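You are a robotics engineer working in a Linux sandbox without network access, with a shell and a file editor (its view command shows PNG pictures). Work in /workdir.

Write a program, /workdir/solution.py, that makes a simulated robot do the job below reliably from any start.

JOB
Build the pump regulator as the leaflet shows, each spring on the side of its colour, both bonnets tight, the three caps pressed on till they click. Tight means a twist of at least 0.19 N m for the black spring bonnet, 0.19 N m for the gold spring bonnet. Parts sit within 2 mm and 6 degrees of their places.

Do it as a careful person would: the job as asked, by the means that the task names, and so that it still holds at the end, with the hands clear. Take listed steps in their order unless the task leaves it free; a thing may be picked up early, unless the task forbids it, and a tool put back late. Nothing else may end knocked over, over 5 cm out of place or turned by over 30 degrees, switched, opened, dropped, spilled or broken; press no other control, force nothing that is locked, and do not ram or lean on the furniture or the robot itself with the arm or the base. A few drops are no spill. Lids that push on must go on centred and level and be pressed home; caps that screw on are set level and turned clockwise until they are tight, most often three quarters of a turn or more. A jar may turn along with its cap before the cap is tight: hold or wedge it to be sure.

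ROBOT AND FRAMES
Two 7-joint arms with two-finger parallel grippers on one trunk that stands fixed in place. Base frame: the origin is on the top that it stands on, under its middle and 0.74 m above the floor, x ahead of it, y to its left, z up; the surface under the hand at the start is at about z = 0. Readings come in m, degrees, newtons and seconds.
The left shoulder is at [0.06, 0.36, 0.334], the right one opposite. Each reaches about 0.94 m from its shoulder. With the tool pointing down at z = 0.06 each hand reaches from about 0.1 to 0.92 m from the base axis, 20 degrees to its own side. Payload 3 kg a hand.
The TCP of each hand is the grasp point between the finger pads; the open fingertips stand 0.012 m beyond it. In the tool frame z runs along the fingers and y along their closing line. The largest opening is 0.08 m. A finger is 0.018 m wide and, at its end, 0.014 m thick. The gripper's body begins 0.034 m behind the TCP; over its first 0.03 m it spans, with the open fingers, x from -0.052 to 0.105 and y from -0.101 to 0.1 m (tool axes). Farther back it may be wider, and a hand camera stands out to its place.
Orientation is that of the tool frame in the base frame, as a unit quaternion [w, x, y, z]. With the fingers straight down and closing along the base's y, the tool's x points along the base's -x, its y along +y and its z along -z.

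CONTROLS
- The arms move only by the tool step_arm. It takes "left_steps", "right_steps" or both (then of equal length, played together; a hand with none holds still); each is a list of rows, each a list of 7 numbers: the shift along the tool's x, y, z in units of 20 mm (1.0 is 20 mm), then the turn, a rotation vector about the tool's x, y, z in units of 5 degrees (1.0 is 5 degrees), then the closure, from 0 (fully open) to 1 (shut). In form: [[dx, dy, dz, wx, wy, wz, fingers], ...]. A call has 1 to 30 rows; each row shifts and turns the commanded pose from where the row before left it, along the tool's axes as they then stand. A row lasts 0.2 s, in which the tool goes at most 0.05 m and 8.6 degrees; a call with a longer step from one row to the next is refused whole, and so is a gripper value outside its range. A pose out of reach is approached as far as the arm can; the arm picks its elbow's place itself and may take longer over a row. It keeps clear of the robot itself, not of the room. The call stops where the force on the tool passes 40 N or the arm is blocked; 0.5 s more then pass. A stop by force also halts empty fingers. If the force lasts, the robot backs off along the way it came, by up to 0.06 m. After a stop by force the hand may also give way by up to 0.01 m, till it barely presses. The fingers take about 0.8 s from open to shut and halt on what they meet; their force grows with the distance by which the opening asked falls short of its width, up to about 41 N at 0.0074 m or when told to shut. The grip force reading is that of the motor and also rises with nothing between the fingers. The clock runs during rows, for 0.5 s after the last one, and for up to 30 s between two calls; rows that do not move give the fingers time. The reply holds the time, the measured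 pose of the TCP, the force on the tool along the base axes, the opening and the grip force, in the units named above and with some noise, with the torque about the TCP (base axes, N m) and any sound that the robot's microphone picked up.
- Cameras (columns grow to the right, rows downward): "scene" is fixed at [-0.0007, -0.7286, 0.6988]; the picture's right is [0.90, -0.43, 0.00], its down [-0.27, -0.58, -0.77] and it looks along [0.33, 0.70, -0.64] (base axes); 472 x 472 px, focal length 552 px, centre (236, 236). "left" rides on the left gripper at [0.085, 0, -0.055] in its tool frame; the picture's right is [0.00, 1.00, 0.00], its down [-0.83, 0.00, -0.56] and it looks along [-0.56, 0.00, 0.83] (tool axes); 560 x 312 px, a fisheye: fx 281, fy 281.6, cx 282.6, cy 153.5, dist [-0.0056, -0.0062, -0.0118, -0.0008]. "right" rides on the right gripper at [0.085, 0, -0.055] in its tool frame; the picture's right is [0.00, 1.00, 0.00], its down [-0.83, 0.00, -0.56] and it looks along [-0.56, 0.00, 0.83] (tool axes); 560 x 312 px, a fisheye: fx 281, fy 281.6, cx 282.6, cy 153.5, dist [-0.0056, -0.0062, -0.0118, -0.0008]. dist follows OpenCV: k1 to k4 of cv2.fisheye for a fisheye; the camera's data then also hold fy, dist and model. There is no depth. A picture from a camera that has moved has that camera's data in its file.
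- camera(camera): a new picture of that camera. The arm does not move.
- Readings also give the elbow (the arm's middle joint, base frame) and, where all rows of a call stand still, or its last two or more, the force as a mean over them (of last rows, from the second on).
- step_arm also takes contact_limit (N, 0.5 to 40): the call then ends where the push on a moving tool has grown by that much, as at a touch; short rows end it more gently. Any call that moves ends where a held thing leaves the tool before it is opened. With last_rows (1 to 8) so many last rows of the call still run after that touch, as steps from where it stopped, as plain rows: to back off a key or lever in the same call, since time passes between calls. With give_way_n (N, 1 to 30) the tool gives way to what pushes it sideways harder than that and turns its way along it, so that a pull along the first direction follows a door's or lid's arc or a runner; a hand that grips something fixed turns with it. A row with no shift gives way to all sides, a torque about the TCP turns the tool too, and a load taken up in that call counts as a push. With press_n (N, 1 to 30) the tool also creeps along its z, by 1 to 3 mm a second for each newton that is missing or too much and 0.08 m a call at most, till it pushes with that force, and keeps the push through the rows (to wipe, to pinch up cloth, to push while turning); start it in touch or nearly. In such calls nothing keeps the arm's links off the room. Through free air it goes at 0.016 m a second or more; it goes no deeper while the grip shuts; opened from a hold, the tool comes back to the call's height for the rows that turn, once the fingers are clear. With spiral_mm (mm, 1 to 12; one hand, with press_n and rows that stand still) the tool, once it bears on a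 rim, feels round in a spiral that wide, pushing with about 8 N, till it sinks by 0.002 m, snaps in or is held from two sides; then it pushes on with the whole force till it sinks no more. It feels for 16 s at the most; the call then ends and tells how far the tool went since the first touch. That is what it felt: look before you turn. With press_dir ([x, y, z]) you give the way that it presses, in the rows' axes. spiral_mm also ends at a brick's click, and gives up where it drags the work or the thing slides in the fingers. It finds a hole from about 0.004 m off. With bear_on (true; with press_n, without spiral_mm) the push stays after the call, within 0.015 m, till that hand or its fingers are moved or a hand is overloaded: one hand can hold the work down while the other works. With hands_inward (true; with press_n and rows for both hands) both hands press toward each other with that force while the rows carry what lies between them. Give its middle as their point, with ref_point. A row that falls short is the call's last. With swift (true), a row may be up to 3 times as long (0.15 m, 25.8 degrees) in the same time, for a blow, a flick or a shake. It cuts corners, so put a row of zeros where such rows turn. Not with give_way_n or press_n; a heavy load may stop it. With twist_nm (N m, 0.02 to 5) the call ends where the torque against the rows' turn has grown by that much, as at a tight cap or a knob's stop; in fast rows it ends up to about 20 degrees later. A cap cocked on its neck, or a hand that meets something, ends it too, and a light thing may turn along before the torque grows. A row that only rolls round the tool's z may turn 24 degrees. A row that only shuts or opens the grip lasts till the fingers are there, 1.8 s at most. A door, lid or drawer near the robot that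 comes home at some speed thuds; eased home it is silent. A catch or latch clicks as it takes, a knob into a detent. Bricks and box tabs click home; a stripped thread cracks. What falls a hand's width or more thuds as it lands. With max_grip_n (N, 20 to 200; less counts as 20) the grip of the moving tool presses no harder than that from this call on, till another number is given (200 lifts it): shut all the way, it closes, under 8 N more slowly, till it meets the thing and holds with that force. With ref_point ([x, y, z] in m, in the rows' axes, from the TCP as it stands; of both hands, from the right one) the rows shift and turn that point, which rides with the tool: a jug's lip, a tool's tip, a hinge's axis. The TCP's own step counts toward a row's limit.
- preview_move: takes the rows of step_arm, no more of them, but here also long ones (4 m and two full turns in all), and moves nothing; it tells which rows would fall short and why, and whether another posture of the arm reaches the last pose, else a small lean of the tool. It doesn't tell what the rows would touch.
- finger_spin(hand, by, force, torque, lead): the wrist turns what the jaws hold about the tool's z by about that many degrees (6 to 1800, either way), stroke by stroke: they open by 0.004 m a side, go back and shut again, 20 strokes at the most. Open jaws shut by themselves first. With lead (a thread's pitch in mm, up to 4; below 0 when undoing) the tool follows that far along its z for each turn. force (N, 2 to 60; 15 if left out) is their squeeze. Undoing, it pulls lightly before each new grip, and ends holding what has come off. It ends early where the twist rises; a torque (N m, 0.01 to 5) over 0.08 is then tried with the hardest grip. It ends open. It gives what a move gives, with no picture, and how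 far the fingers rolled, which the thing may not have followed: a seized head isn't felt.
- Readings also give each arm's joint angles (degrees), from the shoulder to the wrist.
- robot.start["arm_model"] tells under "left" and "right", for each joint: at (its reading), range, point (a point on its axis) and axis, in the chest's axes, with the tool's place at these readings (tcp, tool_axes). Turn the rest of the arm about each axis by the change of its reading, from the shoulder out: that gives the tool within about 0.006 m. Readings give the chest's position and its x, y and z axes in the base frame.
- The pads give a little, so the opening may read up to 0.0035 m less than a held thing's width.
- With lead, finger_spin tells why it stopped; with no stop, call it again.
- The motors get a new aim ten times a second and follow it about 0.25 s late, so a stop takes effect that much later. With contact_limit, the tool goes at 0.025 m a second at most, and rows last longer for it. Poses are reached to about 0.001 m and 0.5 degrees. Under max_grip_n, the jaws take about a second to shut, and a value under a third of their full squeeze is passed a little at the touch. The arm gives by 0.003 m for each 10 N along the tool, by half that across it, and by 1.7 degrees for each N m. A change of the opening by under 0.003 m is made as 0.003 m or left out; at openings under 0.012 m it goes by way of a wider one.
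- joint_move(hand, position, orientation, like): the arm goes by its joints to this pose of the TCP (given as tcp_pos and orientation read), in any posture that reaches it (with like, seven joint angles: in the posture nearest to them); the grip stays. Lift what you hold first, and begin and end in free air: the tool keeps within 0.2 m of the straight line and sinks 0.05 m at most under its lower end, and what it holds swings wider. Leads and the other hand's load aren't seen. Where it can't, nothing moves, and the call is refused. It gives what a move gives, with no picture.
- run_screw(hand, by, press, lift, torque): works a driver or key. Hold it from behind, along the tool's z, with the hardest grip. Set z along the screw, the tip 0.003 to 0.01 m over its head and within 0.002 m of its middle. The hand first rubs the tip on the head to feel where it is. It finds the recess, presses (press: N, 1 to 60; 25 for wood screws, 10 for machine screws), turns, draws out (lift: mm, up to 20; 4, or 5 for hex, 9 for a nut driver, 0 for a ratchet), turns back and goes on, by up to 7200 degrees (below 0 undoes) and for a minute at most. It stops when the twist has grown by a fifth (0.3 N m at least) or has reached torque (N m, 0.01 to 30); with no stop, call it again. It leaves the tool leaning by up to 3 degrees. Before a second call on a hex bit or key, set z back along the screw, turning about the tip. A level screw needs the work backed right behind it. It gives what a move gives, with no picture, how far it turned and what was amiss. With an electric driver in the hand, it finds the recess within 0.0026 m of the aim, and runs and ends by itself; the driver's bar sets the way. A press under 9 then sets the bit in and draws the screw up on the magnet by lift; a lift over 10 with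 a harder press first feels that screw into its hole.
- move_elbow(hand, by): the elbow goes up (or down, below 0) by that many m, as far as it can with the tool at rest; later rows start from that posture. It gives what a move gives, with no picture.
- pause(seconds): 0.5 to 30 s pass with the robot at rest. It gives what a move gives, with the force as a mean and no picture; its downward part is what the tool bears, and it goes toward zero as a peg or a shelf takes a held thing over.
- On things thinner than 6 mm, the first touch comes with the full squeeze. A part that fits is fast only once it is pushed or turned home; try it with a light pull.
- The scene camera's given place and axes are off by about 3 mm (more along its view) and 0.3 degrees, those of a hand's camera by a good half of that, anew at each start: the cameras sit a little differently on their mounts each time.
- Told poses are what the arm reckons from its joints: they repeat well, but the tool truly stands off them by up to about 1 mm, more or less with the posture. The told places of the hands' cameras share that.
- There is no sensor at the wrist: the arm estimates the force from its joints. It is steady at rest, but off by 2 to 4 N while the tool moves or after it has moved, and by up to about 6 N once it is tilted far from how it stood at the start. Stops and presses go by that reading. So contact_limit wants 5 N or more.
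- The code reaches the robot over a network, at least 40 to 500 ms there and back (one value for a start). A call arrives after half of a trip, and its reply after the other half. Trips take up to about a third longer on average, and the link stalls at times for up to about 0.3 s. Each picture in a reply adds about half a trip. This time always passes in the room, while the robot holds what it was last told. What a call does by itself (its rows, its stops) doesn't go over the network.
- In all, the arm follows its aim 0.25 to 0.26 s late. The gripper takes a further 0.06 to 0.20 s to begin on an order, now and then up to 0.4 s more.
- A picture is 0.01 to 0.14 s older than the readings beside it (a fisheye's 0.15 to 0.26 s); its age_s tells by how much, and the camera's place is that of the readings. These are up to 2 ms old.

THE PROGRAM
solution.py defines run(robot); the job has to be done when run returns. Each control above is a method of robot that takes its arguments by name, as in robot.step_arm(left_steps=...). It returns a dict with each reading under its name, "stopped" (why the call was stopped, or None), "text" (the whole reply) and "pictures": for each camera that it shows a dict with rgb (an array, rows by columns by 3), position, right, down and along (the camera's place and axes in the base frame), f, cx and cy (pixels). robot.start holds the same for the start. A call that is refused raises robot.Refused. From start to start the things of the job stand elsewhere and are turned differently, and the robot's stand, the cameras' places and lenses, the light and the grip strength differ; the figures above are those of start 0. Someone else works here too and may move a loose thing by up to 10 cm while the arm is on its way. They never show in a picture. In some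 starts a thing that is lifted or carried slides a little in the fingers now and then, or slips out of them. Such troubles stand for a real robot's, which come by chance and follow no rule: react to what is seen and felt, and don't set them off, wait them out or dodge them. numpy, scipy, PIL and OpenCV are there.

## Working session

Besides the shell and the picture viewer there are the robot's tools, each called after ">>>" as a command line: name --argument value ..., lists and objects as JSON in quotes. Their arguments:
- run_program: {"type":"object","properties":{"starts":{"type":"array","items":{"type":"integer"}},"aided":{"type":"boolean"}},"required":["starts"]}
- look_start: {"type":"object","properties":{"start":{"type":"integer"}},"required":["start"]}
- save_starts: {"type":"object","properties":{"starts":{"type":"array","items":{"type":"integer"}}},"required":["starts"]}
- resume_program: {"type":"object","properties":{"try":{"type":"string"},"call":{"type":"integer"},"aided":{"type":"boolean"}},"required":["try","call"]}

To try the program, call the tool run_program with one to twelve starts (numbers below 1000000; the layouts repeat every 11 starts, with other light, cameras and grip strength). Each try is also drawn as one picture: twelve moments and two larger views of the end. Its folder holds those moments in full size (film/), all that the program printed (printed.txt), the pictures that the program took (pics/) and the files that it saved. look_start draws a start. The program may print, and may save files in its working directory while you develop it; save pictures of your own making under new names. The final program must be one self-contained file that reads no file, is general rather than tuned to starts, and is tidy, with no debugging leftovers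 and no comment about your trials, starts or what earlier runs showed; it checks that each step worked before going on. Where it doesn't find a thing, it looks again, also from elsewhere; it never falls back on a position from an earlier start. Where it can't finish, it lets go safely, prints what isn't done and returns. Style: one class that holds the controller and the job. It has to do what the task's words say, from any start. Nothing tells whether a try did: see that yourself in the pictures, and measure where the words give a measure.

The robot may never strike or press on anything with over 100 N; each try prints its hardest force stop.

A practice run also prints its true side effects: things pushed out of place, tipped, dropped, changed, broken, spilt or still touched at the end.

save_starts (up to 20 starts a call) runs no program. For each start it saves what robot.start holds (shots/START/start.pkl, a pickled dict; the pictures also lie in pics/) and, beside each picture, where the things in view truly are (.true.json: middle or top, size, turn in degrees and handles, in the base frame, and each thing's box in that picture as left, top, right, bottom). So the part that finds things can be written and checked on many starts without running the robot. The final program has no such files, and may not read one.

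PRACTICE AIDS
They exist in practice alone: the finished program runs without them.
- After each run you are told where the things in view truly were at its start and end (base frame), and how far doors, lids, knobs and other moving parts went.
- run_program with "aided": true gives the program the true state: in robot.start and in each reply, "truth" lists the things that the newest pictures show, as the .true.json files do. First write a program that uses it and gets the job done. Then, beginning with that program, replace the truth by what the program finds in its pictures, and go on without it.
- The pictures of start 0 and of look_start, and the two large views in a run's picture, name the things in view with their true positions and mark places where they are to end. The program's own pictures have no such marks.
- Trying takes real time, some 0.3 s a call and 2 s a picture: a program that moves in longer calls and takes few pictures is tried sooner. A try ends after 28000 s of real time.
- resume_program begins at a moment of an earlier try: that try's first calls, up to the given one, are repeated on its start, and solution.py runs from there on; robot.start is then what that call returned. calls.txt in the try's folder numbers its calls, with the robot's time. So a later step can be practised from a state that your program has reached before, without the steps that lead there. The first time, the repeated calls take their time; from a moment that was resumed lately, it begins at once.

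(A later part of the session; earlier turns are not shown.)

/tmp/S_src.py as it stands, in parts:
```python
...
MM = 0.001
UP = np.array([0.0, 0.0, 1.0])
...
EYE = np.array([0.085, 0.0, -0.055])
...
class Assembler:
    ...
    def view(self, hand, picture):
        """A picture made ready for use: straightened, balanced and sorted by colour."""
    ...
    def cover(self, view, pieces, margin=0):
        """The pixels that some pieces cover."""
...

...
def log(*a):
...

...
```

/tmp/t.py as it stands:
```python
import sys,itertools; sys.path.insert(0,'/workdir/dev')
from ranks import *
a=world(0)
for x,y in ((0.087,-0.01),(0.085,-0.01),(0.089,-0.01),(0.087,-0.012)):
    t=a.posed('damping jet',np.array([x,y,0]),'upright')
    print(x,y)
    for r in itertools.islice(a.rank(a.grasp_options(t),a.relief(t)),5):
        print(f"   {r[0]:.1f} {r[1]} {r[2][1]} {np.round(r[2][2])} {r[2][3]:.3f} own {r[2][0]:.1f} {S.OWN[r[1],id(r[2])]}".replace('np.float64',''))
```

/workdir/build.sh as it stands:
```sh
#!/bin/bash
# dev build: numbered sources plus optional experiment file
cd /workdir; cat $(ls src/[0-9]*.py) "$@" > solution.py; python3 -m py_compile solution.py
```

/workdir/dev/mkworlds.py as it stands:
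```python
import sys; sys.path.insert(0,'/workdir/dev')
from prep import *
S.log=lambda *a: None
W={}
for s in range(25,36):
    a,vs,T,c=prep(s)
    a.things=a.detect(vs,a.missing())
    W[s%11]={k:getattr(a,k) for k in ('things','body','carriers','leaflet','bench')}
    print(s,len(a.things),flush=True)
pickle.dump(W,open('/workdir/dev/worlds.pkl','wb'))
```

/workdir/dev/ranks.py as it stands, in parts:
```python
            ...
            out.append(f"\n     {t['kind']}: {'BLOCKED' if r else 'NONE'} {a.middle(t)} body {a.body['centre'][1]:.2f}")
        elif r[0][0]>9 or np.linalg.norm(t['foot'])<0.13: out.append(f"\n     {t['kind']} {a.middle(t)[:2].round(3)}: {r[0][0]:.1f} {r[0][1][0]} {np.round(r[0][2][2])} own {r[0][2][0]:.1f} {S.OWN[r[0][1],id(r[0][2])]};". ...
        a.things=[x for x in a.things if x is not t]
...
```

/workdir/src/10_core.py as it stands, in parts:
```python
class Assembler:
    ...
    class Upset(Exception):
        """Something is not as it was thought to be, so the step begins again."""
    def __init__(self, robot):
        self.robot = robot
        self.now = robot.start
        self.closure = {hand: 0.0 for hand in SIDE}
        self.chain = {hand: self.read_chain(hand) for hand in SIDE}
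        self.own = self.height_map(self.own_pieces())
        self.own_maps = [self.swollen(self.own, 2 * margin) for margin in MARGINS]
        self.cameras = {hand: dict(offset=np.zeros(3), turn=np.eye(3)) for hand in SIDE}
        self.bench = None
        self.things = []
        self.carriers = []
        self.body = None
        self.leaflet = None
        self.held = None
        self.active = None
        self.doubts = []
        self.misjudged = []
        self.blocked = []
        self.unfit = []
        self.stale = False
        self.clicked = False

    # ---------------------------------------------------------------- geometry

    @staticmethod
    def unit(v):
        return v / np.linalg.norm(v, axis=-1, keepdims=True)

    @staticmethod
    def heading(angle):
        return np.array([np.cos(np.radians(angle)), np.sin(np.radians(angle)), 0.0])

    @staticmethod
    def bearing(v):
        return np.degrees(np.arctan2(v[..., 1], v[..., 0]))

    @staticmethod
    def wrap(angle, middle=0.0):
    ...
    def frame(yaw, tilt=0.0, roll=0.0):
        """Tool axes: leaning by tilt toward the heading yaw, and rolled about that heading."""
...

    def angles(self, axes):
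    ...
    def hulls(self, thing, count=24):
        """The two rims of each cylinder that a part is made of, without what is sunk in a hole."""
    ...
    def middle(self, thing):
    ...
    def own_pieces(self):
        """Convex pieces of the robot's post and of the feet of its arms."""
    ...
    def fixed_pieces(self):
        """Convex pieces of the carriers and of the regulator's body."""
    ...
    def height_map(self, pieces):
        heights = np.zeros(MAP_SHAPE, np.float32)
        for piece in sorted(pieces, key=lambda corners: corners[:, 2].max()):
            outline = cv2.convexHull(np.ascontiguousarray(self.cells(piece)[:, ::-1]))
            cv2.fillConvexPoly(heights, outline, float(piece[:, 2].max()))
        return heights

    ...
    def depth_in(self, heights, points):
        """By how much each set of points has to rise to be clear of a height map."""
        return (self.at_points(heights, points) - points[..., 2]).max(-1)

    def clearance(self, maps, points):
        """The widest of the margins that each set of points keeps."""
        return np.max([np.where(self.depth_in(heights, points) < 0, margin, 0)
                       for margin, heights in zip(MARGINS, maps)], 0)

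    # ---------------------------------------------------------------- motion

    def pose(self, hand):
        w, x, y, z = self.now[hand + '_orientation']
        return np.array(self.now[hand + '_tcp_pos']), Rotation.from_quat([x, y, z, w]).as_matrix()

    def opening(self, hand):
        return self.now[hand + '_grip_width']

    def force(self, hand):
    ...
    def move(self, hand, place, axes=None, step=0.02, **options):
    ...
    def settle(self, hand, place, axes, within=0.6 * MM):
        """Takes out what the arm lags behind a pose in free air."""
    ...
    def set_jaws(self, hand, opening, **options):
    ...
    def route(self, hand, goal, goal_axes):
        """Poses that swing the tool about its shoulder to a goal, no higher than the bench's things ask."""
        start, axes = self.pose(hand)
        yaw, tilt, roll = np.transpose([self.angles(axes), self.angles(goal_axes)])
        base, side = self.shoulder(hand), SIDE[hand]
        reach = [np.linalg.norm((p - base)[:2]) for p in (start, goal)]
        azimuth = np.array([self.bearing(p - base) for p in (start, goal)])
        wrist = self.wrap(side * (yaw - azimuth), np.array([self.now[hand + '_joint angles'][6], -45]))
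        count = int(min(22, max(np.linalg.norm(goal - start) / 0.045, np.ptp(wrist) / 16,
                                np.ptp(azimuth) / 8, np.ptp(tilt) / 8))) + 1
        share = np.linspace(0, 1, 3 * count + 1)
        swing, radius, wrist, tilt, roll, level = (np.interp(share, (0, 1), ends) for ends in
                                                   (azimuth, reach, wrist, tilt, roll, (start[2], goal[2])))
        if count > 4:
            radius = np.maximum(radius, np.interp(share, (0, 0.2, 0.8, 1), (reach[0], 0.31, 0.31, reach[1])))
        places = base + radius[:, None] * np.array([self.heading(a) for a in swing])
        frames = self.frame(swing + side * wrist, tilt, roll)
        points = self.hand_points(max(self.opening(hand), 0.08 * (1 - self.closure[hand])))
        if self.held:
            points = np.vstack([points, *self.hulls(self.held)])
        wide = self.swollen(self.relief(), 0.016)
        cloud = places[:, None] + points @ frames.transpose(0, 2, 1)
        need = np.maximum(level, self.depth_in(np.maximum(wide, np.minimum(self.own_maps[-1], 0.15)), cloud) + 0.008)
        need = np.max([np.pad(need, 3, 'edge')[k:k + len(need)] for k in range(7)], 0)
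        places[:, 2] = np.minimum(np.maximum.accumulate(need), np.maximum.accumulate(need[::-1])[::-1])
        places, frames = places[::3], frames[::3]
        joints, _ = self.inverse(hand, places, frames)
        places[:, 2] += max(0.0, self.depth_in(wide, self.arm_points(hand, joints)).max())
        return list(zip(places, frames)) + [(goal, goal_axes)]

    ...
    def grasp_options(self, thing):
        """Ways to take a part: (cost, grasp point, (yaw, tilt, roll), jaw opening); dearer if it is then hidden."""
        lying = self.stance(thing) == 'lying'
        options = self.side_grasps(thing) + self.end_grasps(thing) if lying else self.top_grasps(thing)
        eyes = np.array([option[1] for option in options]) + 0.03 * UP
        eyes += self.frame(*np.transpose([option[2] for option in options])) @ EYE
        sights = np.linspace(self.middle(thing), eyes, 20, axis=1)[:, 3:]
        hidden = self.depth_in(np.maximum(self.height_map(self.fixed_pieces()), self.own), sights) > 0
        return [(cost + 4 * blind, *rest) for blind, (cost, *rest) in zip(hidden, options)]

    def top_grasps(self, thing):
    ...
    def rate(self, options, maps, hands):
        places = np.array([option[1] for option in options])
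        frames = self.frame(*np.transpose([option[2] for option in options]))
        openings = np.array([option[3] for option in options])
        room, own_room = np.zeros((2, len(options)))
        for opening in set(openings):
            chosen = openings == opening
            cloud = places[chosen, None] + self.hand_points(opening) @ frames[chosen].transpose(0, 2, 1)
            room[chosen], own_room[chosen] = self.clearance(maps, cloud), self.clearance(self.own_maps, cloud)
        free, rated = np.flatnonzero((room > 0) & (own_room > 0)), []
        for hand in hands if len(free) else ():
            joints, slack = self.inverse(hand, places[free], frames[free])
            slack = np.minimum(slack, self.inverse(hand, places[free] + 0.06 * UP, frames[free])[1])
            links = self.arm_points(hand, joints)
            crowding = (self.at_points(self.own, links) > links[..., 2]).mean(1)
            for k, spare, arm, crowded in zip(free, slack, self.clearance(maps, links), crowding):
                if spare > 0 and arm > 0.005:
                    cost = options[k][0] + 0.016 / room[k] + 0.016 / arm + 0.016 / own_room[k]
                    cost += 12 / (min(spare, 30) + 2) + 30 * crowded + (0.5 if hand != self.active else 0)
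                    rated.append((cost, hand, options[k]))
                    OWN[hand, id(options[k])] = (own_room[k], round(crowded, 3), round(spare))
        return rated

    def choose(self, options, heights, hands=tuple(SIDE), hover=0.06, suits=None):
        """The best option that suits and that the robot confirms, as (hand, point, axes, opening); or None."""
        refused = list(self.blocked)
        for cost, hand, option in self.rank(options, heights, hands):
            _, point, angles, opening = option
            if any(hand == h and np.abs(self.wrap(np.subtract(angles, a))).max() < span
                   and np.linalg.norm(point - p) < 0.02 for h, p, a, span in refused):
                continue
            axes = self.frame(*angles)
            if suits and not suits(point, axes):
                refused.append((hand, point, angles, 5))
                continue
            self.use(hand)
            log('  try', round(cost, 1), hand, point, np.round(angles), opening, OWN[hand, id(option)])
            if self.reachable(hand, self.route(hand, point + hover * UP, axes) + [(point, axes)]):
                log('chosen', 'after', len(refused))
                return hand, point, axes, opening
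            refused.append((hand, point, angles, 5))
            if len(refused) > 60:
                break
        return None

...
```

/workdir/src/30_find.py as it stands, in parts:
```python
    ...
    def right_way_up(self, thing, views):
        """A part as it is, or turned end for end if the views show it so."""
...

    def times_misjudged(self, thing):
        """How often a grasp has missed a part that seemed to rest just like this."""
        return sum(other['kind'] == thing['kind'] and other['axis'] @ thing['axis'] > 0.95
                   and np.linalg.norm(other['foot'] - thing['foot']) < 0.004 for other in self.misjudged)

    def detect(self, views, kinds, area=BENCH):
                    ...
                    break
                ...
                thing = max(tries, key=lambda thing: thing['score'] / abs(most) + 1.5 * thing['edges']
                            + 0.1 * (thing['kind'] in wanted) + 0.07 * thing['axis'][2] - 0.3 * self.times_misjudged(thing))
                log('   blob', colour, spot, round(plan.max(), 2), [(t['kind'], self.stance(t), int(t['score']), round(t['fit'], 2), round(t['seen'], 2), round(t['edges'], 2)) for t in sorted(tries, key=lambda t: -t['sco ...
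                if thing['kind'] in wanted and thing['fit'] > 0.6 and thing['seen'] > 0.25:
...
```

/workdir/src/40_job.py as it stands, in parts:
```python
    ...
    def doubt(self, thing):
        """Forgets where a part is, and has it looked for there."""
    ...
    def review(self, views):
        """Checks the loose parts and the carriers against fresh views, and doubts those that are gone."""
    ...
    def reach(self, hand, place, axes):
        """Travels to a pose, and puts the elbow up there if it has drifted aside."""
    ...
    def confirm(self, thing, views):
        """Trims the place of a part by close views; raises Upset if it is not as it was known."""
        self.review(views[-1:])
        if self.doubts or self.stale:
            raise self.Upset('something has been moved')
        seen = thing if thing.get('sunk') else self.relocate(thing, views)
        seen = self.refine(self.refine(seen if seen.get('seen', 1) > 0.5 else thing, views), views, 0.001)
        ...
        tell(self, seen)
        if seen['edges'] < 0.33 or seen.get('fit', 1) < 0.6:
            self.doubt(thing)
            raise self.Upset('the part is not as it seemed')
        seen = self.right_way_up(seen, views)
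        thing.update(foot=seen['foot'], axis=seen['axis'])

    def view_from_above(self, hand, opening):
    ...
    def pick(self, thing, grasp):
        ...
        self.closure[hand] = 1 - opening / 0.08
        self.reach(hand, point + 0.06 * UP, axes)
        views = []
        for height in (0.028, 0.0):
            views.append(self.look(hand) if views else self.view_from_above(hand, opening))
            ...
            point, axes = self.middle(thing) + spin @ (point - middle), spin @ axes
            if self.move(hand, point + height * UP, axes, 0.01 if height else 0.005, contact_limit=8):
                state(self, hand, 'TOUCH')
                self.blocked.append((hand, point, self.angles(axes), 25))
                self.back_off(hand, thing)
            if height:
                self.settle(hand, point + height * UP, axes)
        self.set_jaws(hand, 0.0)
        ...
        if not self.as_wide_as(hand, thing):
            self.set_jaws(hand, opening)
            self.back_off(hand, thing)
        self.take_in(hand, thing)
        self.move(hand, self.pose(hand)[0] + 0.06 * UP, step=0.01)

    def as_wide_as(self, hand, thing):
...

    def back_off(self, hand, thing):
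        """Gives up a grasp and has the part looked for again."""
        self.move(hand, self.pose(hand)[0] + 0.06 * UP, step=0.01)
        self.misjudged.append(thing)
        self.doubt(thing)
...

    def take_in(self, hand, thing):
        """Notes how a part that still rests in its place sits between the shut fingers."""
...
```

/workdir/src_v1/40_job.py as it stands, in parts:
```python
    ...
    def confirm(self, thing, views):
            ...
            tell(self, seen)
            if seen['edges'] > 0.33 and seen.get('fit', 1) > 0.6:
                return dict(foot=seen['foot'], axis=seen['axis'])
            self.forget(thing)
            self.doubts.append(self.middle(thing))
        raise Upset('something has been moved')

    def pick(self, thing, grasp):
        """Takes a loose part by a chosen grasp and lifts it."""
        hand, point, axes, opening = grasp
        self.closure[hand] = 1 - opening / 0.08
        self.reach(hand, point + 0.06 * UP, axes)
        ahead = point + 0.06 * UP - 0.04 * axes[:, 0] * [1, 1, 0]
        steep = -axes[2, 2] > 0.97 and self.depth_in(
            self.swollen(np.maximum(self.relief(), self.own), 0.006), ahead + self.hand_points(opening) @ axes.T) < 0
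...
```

```bash
cd /workdir && python3 - <<'E'
s=open('/workdir/src/10_core.py').read()
def rep(a,b):
    global s
    assert s.count(a)==1,(s.count(a),a)
    s=s.replace(a,b)
rep('''        eyes = np.array([option[1] for option in options]) + 0.03 * UP
        eyes += self.frame(*np.transpose([option[2] for option in options])) @ EYE
        sights = np.linspace(self.middle(thing), eyes, 20, axis=1)[:, 3:]
        hidden = self.depth_in(np.maximum(self.height_map(self.fixed_pieces()), self.own), sights) > 0
        return [(cost + 4 * blind, *rest) for blind, (cost, *rest) in zip(hidden, options)]
''','''        _, points, angles, _ = (np.array(column) for column in zip(*options))
        hidden = self.hidden(thing, points + 0.06 * UP, self.frame(*angles.T))
        return [(cost + 3 * blind, *rest) for blind, (cost, *rest) in zip(hidden, options)]
''')
rep('''    # ---------------------------------------------------------------- motion
''','''    def hidden(self, thing, places, frames):
        """For poses of the tool, whether the robot or a fixture hides some of a part from the hand's camera."""
        start = self.middle(thing) * [1, 1, 0] + (thing['foot'][2] + thing.get('sunk', 0) * MM) * UP
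        sights = np.linspace(start, places + frames @ EYE, 20, axis=-2)[..., 2:, :]
        return self.depth_in(np.maximum(self.height_map(self.fixed_pieces()), self.own), sights) > 0

    @staticmethod
    def sidestep(places):
        """The shift that takes the fingers out from under the plate of the robot's post, where they may be under it."""
        near = np.all(np.abs(places - [0.095, 0, 0.05]) < [0.02, 0.05, 0.06], axis=-1, keepdims=True)
        return near * np.array([0.02, 0.0, 0.0])

    # ---------------------------------------------------------------- motion
''')
rep('''        start, axes = self.pose(hand)
        yaw, tilt, roll''','''        start, axes = self.pose(hand)
        away, entry = self.sidestep(start), self.sidestep(goal)
        first, last = [(start + away, axes)] * bool(away.any()), [(goal, goal_axes)] * bool(entry.any())
        start, goal = start + away, goal + entry
        yaw, tilt, roll''')
rep("        return list(zip(places, frames)) + [(goal, goal_axes)]","        return first + list(zip(places, frames)) + [(goal, goal_axes)] + last")
rep('''            room[chosen], own_room[chosen] = self.clearance(maps, cloud), self.clearance(self.own_maps, cloud)
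''','''            room[chosen] = self.clearance(maps, cloud)
            cloud += (cloud[..., 2:] < 0.025) * self.sidestep(places[chosen, None])
            own_room[chosen] = self.clearance(self.own_maps, cloud)
''')
rep("        self.misjudged = []\n","        self.doubted = []\n        self.misjudged = []\n")
open('/workdir/src/10_core.py','w').write(s)

s=open('/workdir/src/30_find.py').read()
rep('''    def times_misjudged(self, thing):
        """How often a grasp has missed a part that seemed to rest just like this."""
        return sum(other['kind'] == thing['kind'] and other['axis'] @ thing['axis'] > 0.95
                   and np.linalg.norm(other['foot'] - thing['foot']) < 0.004 for other in self.misjudged)
''','''    @staticmethod
    def count_like(thing, things):
        """How many of some parts are of a part's kind and rest just like it."""
        return sum(other['kind'] == thing['kind'] and other['axis'] @ thing['axis'] > 0.95
                   and np.linalg.norm(other['foot'] - thing['foot']) < 0.004 for other in things)
''')
rep('''                            + 0.1 * (thing['kind'] in wanted) + 0.07 * thing['axis'][2] - 0.3 * self.times_misjudged(thing))''',
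'''                            + 0.1 * (thing['kind'] in wanted) + 0.07 * thing['axis'][2]
                            - 0.3 * self.count_like(thing, self.misjudged))''')
open('/workdir/src/30_find.py','w').write(s)

s=open('/workdir/src/40_job.py').read()
rep('''        self.review(views[-1:])
        if self.doubts or self.stale:
            raise self.Upset('something has been moved')
''','''        newest = views[-1]
        if self.hidden(thing, newest['at'], newest['tool']):
            newest['clear'] &= ~self.cover(newest, self.fixed_pieces() + self.own_pieces(), 2)
            log('   hidden', [round(self.in_view(view, thing), 2) for view in views])
        self.review([newest])
        if self.doubts or self.stale:
            raise self.Upset('something has been moved')
        if max(self.in_view(view, thing) for view in views) < 0.4:
            return
''')
rep('''        if seen['edges'] < 0.33 or seen.get('fit', 1) < 0.6:
            self.doubt(thing)
            raise self.Upset('the part is not as it seemed')
        seen = self.right_way_up(seen, views)
        thing.update(foot=seen['foot'], axis=seen['axis'])
''','''        if seen['edges'] > 0.33 and seen.get('fit', 1) > 0.6:
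            seen = self.right_way_up(seen, views)
            thing.update(foot=seen['foot'], axis=seen['axis'])
        elif not self.count_like(thing, self.doubted):
            self.doubted.append(thing)
            self.doubt(thing)
            raise self.Upset('the part is not as it seemed')

    def in_view(self, view, thing):
        """How much of a part a view can show."""
        shown = view['clear'][self.cover(view, self.hulls(thing))]
        return shown.sum() / (len(shown) + 1)
''')
rep('''                self.blocked.append((hand, point, self.angles(axes), 25))
                self.back_off(hand, thing)
''','''                self.blocked.append((hand, point, self.angles(axes), 25))
                self.back_off(hand, thing, point)
''')
rep('''            self.set_jaws(hand, opening)
            self.back_off(hand, thing)
''','''            self.set_jaws(hand, opening)
            self.back_off(hand, thing, point)
''')
rep('''    def back_off(self, hand, thing):
        """Gives up a grasp and has the part looked for again."""
        self.move(hand, self.pose(hand)[0] + 0.06 * UP, step=0.01)
''','''    def back_off(self, hand, thing, point):
        """Gives up a grasp and has the part looked for again."""
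        self.move(hand, point + 0.06 * UP, step=0.01)
''')
open('/workdir/src/40_job.py','w').write(s)
E
python3 /tmp/t.py; python3 dev/mkworlds.py | tr '\n' ';'; python3 dev/ranks.py
```

```text
0.087 -0.01
   22.4 left [ 0.0909 -0.0107  0.024 ] [350 -33   0] 0.029 own 10.9 ((0.002), (0.0), 25)
   22.5 right [ 0.0909 -0.0107  0.024 ] [350 -33   0] 0.029 own 10.9 ((0.002), (0.0), 17)
   23.1 left [ 0.0909 -0.0107  0.024 ] [350 -33   0] 0.021 own 11.7 ((0.002), (0.0), 25)
   23.2 right [ 0.0909 -0.0107  0.024 ] [350 -33   0] 0.021 own 11.7 ((0.002), (0.0), 17)
   23.8 left [ 0.0909 -0.0107  0.024 ] [350 -41   0] 0.029 own 11.6 ((0.002), (0.0), 28)
0.085 -0.01
0.089 -0.01
   20.8 left [ 0.0929 -0.0107  0.024 ] [350 -41   0] 0.029 own 8.6 ((0.002), (0.0), 28)
   21.0 right [ 0.0929 -0.0107  0.024 ] [350 -41   0] 0.029 own 8.6 ((0.002), (0.0), 19)
   21.5 left [ 0.0929 -0.0107  0.024 ] [350 -41   0] 0.021 own 9.3 ((0.002), (0.0), 28)
   21.7 right [ 0.0929 -0.0107  0.024 ] [350 -41   0] 0.021 own 9.3 ((0.002), (0.0), 19)
   22.4 left [ 0.0929 -0.0107  0.024 ] [350 -33   0] 0.029 own 10.9 ((0.002), (0.0), 25)
0.087 -0.012
   22.3 left [ 0.0909 -0.0127  0.024 ] [350 -33   0] 0.029 own 10.9 ((0.002), (0.0), 25)
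   22.5 right [ 0.0909 -0.0127  0.024 ] [350 -33   0] 0.029 own 10.9 ((0.002), (0.0), 17)
   23.0 left [ 0.0909 -0.0127  0.024 ] [350 -33   0] 0.021 own 11.7 ((0.002), (0.0), 25)
   23.2 right [ 0.0909 -0.0127  0.024 ] [350 -33   0] 0.021 own 11.7 ((0.002), (0.0), 17)
   23.8 left [ 0.0909 -0.0127  0.024 ] [350 -41   0] 0.029 own 11.6 ((0.002), (0.0), 28)
25 14;26 14;27 14;28 14;29 14;30 14;31 14;32 14;33 14;34 14;35 14;0 8.3 
     damping jet [ 0.085 -0.011]: 23.8 l [350 -41   0] own 11.6 ((0.002), (0.0), 28); 
     spring guide [ 0.38  -0.009]: 9.9 l [0 0 0] own 3.0 ((0.016), (0.0), 35); 
     gold spring bonnet [0.206 0.022]: 12.6 r [-12. -27.  -8.] own 5.8 ((0.016), (0.0), 31); 
     green tamper cap [ 0.257 -0.074]: 11.2 l [180 -10   0] own 6.0 ((0.016), (0.0), 31);
1 5.4 
     spring seat [0.088 0.245]: 13.6 r [130  33   0] own 6.8 ((0.004), (0.0), 31); 
     black spring bonnet [ 0.488 -0.313]: 12.6 l [-33.  20.  15.] own 7.4 ((0.016), (0.0), 27); 
     gold spring bonnet [ 0.245 -0.015]: 18.3 l [-192.    0.    0.] own 13.0 ((0.016), (0.0), 20);
2 9.2 
     damping jet [0.263 0.041]: 12.1 r [180   0   0] own 1.2 ((0.016), (0.0), 27); 
     jet cap [0.132 0.244]: 10.7 r [160  18   0] own 5.5 ((0.007), (0.0), 58); 
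     green regulator spring [0.198 0.535]: 11.4 l [ 50 -33   0] own 6.8 ((0.016), (0.0), 9); 
     spring guide [0.382 0.195]: 9.9 r [0 0 0] own 3.0 ((0.016), (0.0), 56); 
     red tamper cap [0.022 0.205]: 11.6 r [130  26   0] own 6.2 ((0.007), (0.009), 27); 
     green tamper cap [0.256 0.193]: 11.7 r [180 -10   0] own 4.8 ((0.016), (0.0), 53);
3 5.6 
     jet cap [0.116 0.007]: 11.9 r [200  33   0] own 6.8 ((0.007), (0.0), 28); 
     gold spring bonnet [0.092 0.179]: 12.5 r [ 79. -20.  15.] own 5.6 ((0.004), (0.0), 60);
4 8.5 
     spring guide [0.267 0.166]: 12.6 r [ 0 18  0] own 5.5 ((0.016), (0.0), 20); 
     black spring bonnet [ 0.34  -0.022]: 14.2 l [-7. 20. 15.] own 3.2 ((0.016), (0.0), 23); 
     red tamper cap [0.306 0.253]: 14.8 r [ 90 -33   0] own 8.0 ((0.016), (0.0), 30);
5 5.9 
     spring seat [ 0.019 -0.115]: 8.8 l [90  0  0] own 1.2 ((0.007), (0.065), 33); 
     spring guide [0.128 0.033]: 10.4 r [240  10   0] own 4.8 ((0.007), (0.012), 24); 
     green tamper cap [ 0.319 -0.093]: 12.9 l [270 -10   0] own 6.0 ((0.016), (0.0), 49);
6 8.4 
     damping jet [0.241 0.151]: 13.6 r [140 -33   0] own 6.8 ((0.016), (0.0), 58); 
     spring guide [0.289 0.502]: 10.4 l [210  18   0] own 5.5 ((0.016), (0.0), 7); 
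     gold spring bonnet [0.401 0.099]: 18.2 r [-23.   0.   0.] own 13.0 ((0.016), (0.0), 42); 
     green tamper cap [0.104 0.005]: 14.3 r [ 20 -41   0] own 7.4 ((0.004), (0.0), 31);
7 8.2 
     damping jet [0.316 0.008]: 14.8 l [280 -33   0] own 8.0 ((0.016), (0.0), 48); 
     jet cap [0.146 0.434]: 15.6 l [ 40 -56   0] own 8.7 ((0.011), (0.0), 5); 
     spring seat [0.241 0.084]: 9.8 r [170 -18   0] own 5.5 ((0.016), (0.0), 34); 
     green regulator spring [0.261 0.175]: 9.4 r [180   0   0] own 4.2 ((0.016), (0.0), 51);
8 6.4 
     spring seat [0.398 0.054]: 13.1 l [340 -18   0] own 6.2 ((0.016), (0.0), 41); 
     black spring bonnet [0.399 0.135]: 9.1 r [ 76. -45. -15.] own 2.2 ((0.016), (0.0), 34); 
     gold spring bonnet [0.237 0.007]: 18.4 r [-15.   0.   0.] own 13.0 ((0.016), (0.0), 18);
9 6.5 
     damping jet [ 0.379 -0.05 ]: 12.4 l [  0 -18   0] own 5.5 ((0.016), (0.0), 50); 
     spring guide [0.31  0.058]: 10.9 r [70  0  0] own 0.0 ((0.016), (0.0), 34);
10 6.3 
     green regulator spring [0.279 0.477]: 11.4 l [180  26   0] own 6.2 ((0.016), (0.0), 7); 
     spring guide [0.38  0.092]: 9.9 r [0 0 0] own 3.0 ((0.016), (0.0), 48); 
     black spring bonnet [ 0.391 -0.034]: 13.6 l [-83.  20.   8.] own 6.5 ((0.016), (0.0), 19);
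```

```bash
cd /workdir && python3 - <<'E'
s=open('/workdir/src/10_core.py').read()
def rep(a,b):
    global s
    assert s.count(a)==1,(s.count(a),a)
    s=s.replace(a,b)
rep('''        away, entry = self.sidestep(start), self.sidestep(goal)
        first, last = [(start + away, axes)] * bool(away.any()), [(goal, goal_axes)] * bool(entry.any())
        start, goal = start + away, goal + entry
''','')
rep("        return first + list(zip(places, frames)) + [(goal, goal_axes)] + last","        return list(zip(places, frames)) + [(goal, goal_axes)]")
rep('''    def sidestep(places):
        """The shift that takes the fingers out from under the plate of the robot's post, where they may be under it."""
        near = np.all(np.abs(places - [0.095, 0, 0.05]) < [0.02, 0.05, 0.06], axis=-1, keepdims=True)
        return near * np.array([0.02, 0.0, 0.0])
''','''    def way_up(places):
        """The way out of a grasp: straight up, but aslant where the plate of the robot's post may be in the way."""
        near = np.all(np.abs(places - [0.095, 0, 0.03]) < [0.02, 0.04, 0.04], axis=-1, keepdims=True)
        return UP + near * np.array([1 / 3, 0.0, 0.0])
''')
rep('''            cloud += (cloud[..., 2:] < 0.025) * self.sidestep(places[chosen, None])
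''','''            under_plate = np.clip(0.085 - cloud[..., 2:], 0, 0.06) * (np.abs(cloud[..., 1:2]) < 0.036)
            cloud += under_plate * (self.way_up(places[chosen, None]) - UP)
''')
rep("self.route(hand, point + hover * UP, axes) + [(point, axes)]","self.route(hand, point + hover * self.way_up(point), axes) + [(point, axes)]")
open('/workdir/src/10_core.py','w').write(s)

s=open('/workdir/src/40_job.py').read()
rep('''        self.reach(hand, point + 0.06 * UP, axes)
        views = []
''','''        way, views = self.way_up(point), []
        self.reach(hand, point + 0.06 * way, axes)
''')
rep("if self.move(hand, point + height * UP, axes, 0.01 if height","if self.move(hand, point + height * way, axes, 0.01 if height")
rep("self.settle(hand, point + height * UP, axes)","self.settle(hand, point + height * way, axes)")
rep('''        self.take_in(hand, thing)
        self.move(hand, self.pose(hand)[0] + 0.06 * UP, step=0.01)
''','''        self.take_in(hand, thing)
        self.move(hand, point + 0.06 * way, step=0.01)
''')
rep("        self.move(hand, point + 0.06 * UP, step=0.01)\n        self.misjudged","        self.move(hand, point + 0.06 * self.way_up(point), step=0.01)\n        self.misjudged")
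open('/workdir/src/40_job.py','w').write(s)
E
python3 /tmp/t.py; python3 dev/ranks.py | grep -E "^[0-9]|\[0\.[01][0-2]|\[ 0\.[01][0-2]|0\.08"
```

```text
0.087 -0.01
   18.0 left [ 0.087  -0.01    0.0236] [350 -50   0] 0.029 own 8.2 ((0.004), (0.0), 32)
   18.2 right [ 0.087  -0.01    0.0236] [350 -50   0] 0.029 own 8.2 ((0.004), (0.0), 21)
   19.2 left [ 0.0909 -0.0107  0.0236] [350 -50   0] 0.029 own 9.4 ((0.004), (0.0), 32)
   19.2 left [ 0.0831 -0.0093  0.0236] [350 -50   0] 0.029 own 9.4 ((0.004), (0.0), 31)
   19.4 right [ 0.0909 -0.0107  0.0236] [350 -50   0] 0.029 own 9.4 ((0.004), (0.0), 22)
0.085 -0.01
   18.0 left [ 0.085  -0.01    0.0236] [350 -50   0] 0.029 own 8.2 ((0.004), (0.0), 31)
   18.2 right [ 0.085  -0.01    0.0236] [350 -50   0] 0.029 own 8.2 ((0.004), (0.0), 21)
   19.2 left [ 0.0889 -0.0107  0.0236] [350 -50   0] 0.029 own 9.4 ((0.004), (0.0), 32)
   19.4 right [ 0.0889 -0.0107  0.0236] [350 -50   0] 0.029 own 9.4 ((0.004), (0.0), 21)
   20.3 left [ 0.085 -0.01   0.024] [340 -41   0] 0.029 own 10.4 ((0.004), (0.0), 31)
0.089 -0.01
   18.0 left [ 0.089  -0.01    0.0236] [350 -50   0] 0.029 own 8.2 ((0.004), (0.0), 32)
   18.2 right [ 0.089  -0.01    0.0236] [350 -50   0] 0.029 own 8.2 ((0.004), (0.0), 21)
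   18.5 left [ 0.0928 -0.0114  0.024 ] [340 -41   0] 0.029 own 8.6 ((0.004), (0.0), 31)
   18.5 left [ 0.0929 -0.0107  0.024 ] [350 -41   0] 0.029 own 8.6 ((0.004), (0.0), 28)
   18.7 right [ 0.0929 -0.0107  0.024 ] [350 -41   0] 0.029 own 8.6 ((0.004), (0.0), 19)
0.087 -0.012
   18.0 left [ 0.087  -0.012   0.0236] [350 -50   0] 0.029 own 8.2 ((0.004), (0.0), 32)
   18.2 right [ 0.087  -0.012   0.0236] [350 -50   0] 0.029 own 8.2 ((0.004), (0.0), 21)
   19.2 left [ 0.0909 -0.0127  0.0236] [350 -50   0] 0.029 own 9.4 ((0.004), (0.0), 32)
   19.2 left [ 0.0831 -0.0113  0.0236] [350 -50   0] 0.029 own 9.4 ((0.004), (0.0), 32)
   19.4 right [ 0.0909 -0.0127  0.0236] [350 -50   0] 0.029 own 9.4 ((0.004), (0.0), 21)
0 6.6 
     damping jet [ 0.085 -0.011]: 17.8 l [350 -41   0] own 10.4 ((0.004), (0.0), 28); 
1 5.4 
     spring seat [0.088 0.245]: 13.6 r [130  33   0] own 6.8 ((0.004), (0.0), 31); 
2 8.3 
     red tamper cap [0.022 0.205]: 11.6 r [130  26   0] own 6.2 ((0.007), (0.009), 27); 
3 5.3 
     jet cap [0.116 0.007]: 11.9 r [200  33   0] own 6.8 ((0.007), (0.0), 28); 
4 6.5 
5 6.0 
     spring seat [ 0.019 -0.115]: 8.8 l [90  0  0] own 1.2 ((0.007), (0.065), 33); 
     spring guide [0.128 0.033]: 10.4 r [240  10   0] own 4.8 ((0.007), (0.012), 24); 
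6 7.9 
     green tamper cap [0.104 0.005]: 14.3 r [ 20 -41   0] own 7.4 ((0.004), (0.0), 31);
7 6.9 
     spring seat [0.241 0.084]: 9.8 r [170 -18   0] own 5.5 ((0.016), (0.0), 34); 
8 5.4 
9 5.6 
10 6.0 
```

```bash
cd /workdir && ./build.sh
```

```text
(no output)
```

>>> run_program --starts '[44,51,42,43]' --aided true

```text
start 44: the program ran to its end; ended at 1341 s after 635 calls; force stops 0; side effects: none; picture: runs/026_start44/film.png
truly, at the start (base frame, m): pressure spool middle [0.358, -0.251, 0.033], turned -116.0 degrees; red regulator spring middle [0.407, -0.116, 0.018], turned -119.0 degrees; spring guide middle [0.38, -0.009, 0.011], turned 116.0 degrees; spring seat middle [0.384, -0.433, 0.008], turned -42.0 degrees; green regulator spring middle [0.345, 0.261, 0.018], turned -58.0 degrees; spring guide middle [0.511, 0.268, 0.011], turned -91.0 degrees; black spring bonnet middle [0.281, -0.265, 0.018], turned -162.0 degrees; red tamper cap middle [0.283, 0.082, 0.009], turned 28.0 degrees; gold spring bonnet middle [0.208, 0.021, 0.019], turned 168.0 degrees; green tamper cap middle [0.257, -0.073, 0.009], turned -119.0 degrees; jet cap middle [0.304, 0.132, 0.012], turned 30.0 degrees; regulator leaflet middle [0.578, -0.131, 0.133], turned -92.0 degrees; left spool carrier middle [0.336, -0.295, 0.009], turned -116.0 degrees
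truly, at the end (base frame, m): black spring bonnet middle [0.32, -0.022, 0.109], turned -106.0 degrees; red tamper cap middle [0.32, -0.022, 0.148], turned 78.0 degrees; gold spring bonnet middle [0.32, -0.118, 0.109], turned -40.0 degrees; green tamper cap middle [0.32, -0.118, 0.148], turned 60.0 degrees; jet cap middle [0.32, -0.07, 0.071], turned 11.0 degrees; valve coil middle [0.364, -0.96, 0.022], turned -90.0 degrees

start 51: the program ran to its end; ended at 271 s after 163 calls; force stops 0; side effects: none; picture: runs/026_start51/film.png
truly, at the start (base frame, m): pressure spool middle [0.209, -0.016, 0.033], turned -86.0 degrees; spring seat middle [0.419, 0.396, 0.008], turned -8.0 degrees; red regulator spring middle [0.428, 0.023, 0.018], turned 9.0 degrees; spring guide middle [0.312, -0.173, 0.011], turned 123.0 degrees; flow spool middle [0.383, 0.268, 0.027], turned 20.0 degrees; spring seat middle [0.242, 0.085, 0.008], turned -138.0 degrees; green regulator spring middle [0.261, 0.174, 0.018], turned 70.0 degrees; spring guide middle [0.183, 0.05, 0.011], turned -18.0 degrees; damping jet middle [0.315, 0.008, 0.009], turned 29.0 degrees; black spring bonnet middle [0.133, -0.067, 0.017], turned 66.0 degrees; red tamper cap middle [0.401, 0.345, 0.009], turned 13.0 degrees; gold spring bonnet middle [0.087, 0.155, 0.019], turned 158.0 degrees; green tamper cap middle [0.411, 0.154, 0.009], turned 113.0 degrees; regulator leaflet middle [0.574, 0.056, 0.133], turned -88.0 degrees; right spool carrier middle [0.23, 0.37, 0.009], turned -90.0 degrees
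truly, at the end (base frame, m): pressure spool middle [0.209, -0.016, 0.033], turned -86.0 degrees; spring seat middle [0.419, 0.396, 0.008], turned -8.0 degrees; red regulator spring middle [0.428, 0.023, 0.018], turned 9.0 degrees; spring guide middle [0.312, -0.173, 0.011], turned 123.0 degrees; flow spool middle [0.383, 0.268, 0.027], turned 20.0 degrees; spring seat middle [0.242, 0.085, 0.008], turned -138.0 degrees; green regulator spring middle [0.261, 0.174, 0.018], turned 70.0 degrees; spring guide middle [0.183, 0.05, 0.011], turned -18.0 degrees; damping jet middle [0.32, 0.13, 0.048], turned -156.0 degrees; black spring bonnet middle [0.133, -0.067, 0.017], turned 66.0 degrees; red tamper cap middle [0.401, 0.345, 0.009], turned 13.0 degrees; gold spring bonnet middle [0.087, 0.155, 0.019], turned 158.0 degrees; green tamper cap middle [0.411, 0.154, 0.009], turned 113.0 degrees; valve coil middle [0.364, -0.835, 0.022], turned -90.0 degrees; valve coil middle [0.364, -0.76, 0.022], turned -90.0 degrees; valve coil middle [0.364, -0.91, 0.022], turned -90.0 degrees
Not done (the jet cap is out of reach): jet cap, pressure spool, flow spool, spring seat, spring seat, red regulator spring, green regulator spring, spring guide, spring guide, black spring bonnet, gold spring bonnet, red tamper cap, green tamper cap

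start 42: the program ran to its end; ended at 1093 s after 532 calls; force stops 0; side effects: none; picture: runs/026_start42/film.png
truly, at the start (base frame, m): pressure spool middle [0.173, -0.227, 0.033], turned -76.0 degrees; spring seat middle [0.114, 0.199, 0.008], turned -68.0 degrees; red regulator spring middle [0.159, -0.062, 0.018], turned -148.0 degrees; spring guide middle [0.13, -0.151, 0.011], turned 72.0 degrees; flow spool middle [0.379, 0.071, 0.027], turned 73.0 degrees; spring seat middle [0.277, -0.261, 0.008], turned 24.0 degrees; green regulator spring middle [0.252, 0.025, 0.018], turned 27.0 degrees; spring guide middle [0.309, 0.058, 0.011], turned -119.0 degrees; damping jet middle [0.379, -0.05, 0.009], turned -115.0 degrees; black spring bonnet middle [0.452, -0.343, 0.017], turned 59.0 degrees; red tamper cap middle [0.161, 0.177, 0.009], turned 148.0 degrees; gold spring bonnet middle [0.425, 0.233, 0.019], turned 97.0 degrees; green tamper cap middle [0.113, -0.081, 0.009], turned 158.0 degrees; jet cap middle [0.421, 0.029, 0.012], turned -164.0 degrees; regulator leaflet middle [0.574, -0.039, 0.133], turned -88.0 degrees; left spool carrier middle [0.185, -0.275, 0.009], turned -76.0 degrees
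truly, at the end (base frame, m): black spring bonnet middle [0.32, -0.022, 0.109], turned 162.0 degrees; red tamper cap middle [0.32, -0.022, 0.148], turned 10.0 degrees; gold spring bonnet middle [0.32, -0.118, 0.109], turned 106.0 degrees; green tamper cap middle [0.32, -0.118, 0.148], turned -12.0 degrees; jet cap middle [0.32, -0.07, 0.071], turned -154.0 degrees; valve coil middle [0.363, -0.96, 0.022], turned -90.0 degrees

start 43: the program ran to its end; ended at 1162 s after 579 calls; force stops 0; side effects: none; picture: runs/026_start43/film.png
truly, at the start (base frame, m): pressure spool middle [0.249, 0.015, 0.033], turned -104.0 degrees; spring seat middle [0.121, 0.085, 0.008], turned -143.0 degrees; red regulator spring middle [0.335, -0.071, 0.018], turned -73.0 degrees; spring guide middle [0.192, 0.12, 0.011], turned -51.0 degrees; flow spool middle [0.296, 0.329, 0.027], turned 151.0 degrees; spring seat middle [0.345, -0.357, 0.008], turned 9.0 degrees; green regulator spring middle [0.279, 0.476, 0.018], turned -141.0 degrees; spring guide middle [0.38, 0.091, 0.011], turned 5.0 degrees; damping jet middle [0.15, 0.236, 0.009], turned -158.0 degrees; black spring bonnet middle [0.39, -0.034, 0.017], turned -83.0 degrees; red tamper cap middle [0.11, 0.207, 0.009], turned -79.0 degrees; gold spring bonnet middle [0.358, 0.425, 0.019], turned 152.0 degrees; green tamper cap middle [0.375, -0.163, 0.009], turned 2.0 degrees; jet cap middle [0.394, 0.222, 0.012], turned -16.0 degrees; regulator leaflet middle [0.577, 0.132, 0.133], turned -91.0 degrees; right spool carrier middle [0.23, 0.32, 0.009], turned -90.0 degrees
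truly, at the end (base frame, m): spring seat middle [0.32, 0.032, 0.086], turned -21.0 degrees; green regulator spring middle [0.32, 0.032, 0.105], turned -151.0 degrees; spring guide middle [0.32, 0.032, 0.122], turned 8.0 degrees; black spring bonnet middle [0.32, 0.128, 0.109], turned -28.0 degrees; red tamper cap middle [0.32, 0.128, 0.148], turned -179.0 degrees; gold spring bonnet middle [0.32, 0.032, 0.109], turned -158.0 degrees; green tamper cap middle [0.32, 0.032, 0.148], turned 168.0 degrees; jet cap middle [0.32, 0.08, 0.071], turned -15.0 degrees; valve coil middle [0.364, -0.81, 0.022], turned -90.0 degrees; valve coil middle [0.364, -0.885, 0.022], turned -90.0 degrees; valve coil middle [0.364, -0.96, 0.022], turned -90.0 degrees
```

```bash
cd /workdir && ls runs | tail -4 && sed -e 's/np.float64//g; s/np.float32//g' runs/026_start51/log.txt | awk '/===== jet cap/{f=1} f' | head -40 | cut -c1-260
```

```text
026_start42
026_start43
026_start44
026_start51
===== jet cap 0 260.1
  try 15.9 left [0.1449 0.4325 0.0267] [ 40 -56   0] 0.04 ((0.007), (0.0), 5)
   preview 13 left hand would fall short: row 12, 13 (row 12: the arm would meet the robot's body; short by 0.065 m and 0.0 degrees; another pos
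  try 16.0 left [0.1449 0.4325 0.0267] [ 50 -56   0] 0.04 ((0.007), (0.0), 5)
   preview 13 left hand would fall short: row 12, 13 (row 12: the arm would meet the robot's body; short by 0.065 m and 0.0 degrees; another pos
  try 17.1 left [0.1469 0.436  0.0267] [ 60 -56   0] 0.04 ((0.007), (0.0), 5)
   preview 13 left hand would fall short: row 12, 13 (row 12: the arm would meet the robot's body; short by 0.064 m and 0.0 degrees; another pos
  try 18.1 left [0.148  0.4351 0.0271] [ 40 -50   0] 0.04 ((0.007), (0.0), 2)
   preview 13 left hand would fall short: row 13 (row 13: the arm would meet the robot's body; short by 0.022 m and 0.0 degrees; no clear postur
  try 18.8 left [0.1449 0.4325 0.0267] [ 70 -56   0] 0.032 ((0.004), (0.0), 4)
   preview 13 left hand would fall short: row 12, 13 (row 12: the arm would meet the robot's body; short by 0.077 m and 0.0 degrees; no clear po
  try 19.2 left [0.1475 0.4356 0.0271] [ 50 -50   0] 0.04 ((0.004), (0.0), 2)
   preview 13 left hand would fall short: row 13 (row 13: the arm would meet the robot's body; short by 0.022 m and 0.0 degrees; no clear postur
  try 19.3 left [0.1456 0.4365 0.0267] [ 80 -56   0] 0.032 ((0.004), (0.0), 3)
   preview 13 left hand would fall short: row 12, 13 (row 12: the arm would meet the robot's body; short by 0.077 m and 0.0 degrees; no clear po
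  try 19.6 left [0.1469 0.436  0.0271] [ 60 -50   0] 0.04 ((0.004), (0.0), 1)
   preview 13 left hand would fall short: row 12, 13 (row 12: the arm would meet the robot's body; short by 0.053 m and 0.0 degrees; no clear po
  try 25.7 left [0.1484 0.4345 0.0271] [ 30 -50   0] 0.04 ((0.004), (0.0), 2)
   preview 13 left hand would fall short: row 12, 13 (row 12: the arm would meet the robot's body; short by 0.065 m and 0.0 degrees; no clear po
travel left [0.44 0.44 0.36] [-0.  0.  0.] top 0.36 miss 0.0019 None [16.3, -32.9, -25.2, 143.6, -14.4, 67.3, 0.5]
swing left [-77.9, -13.7, -1.3, 126.6, 0.0, 67.3, -34.3] None 271.2
END 271.2
```

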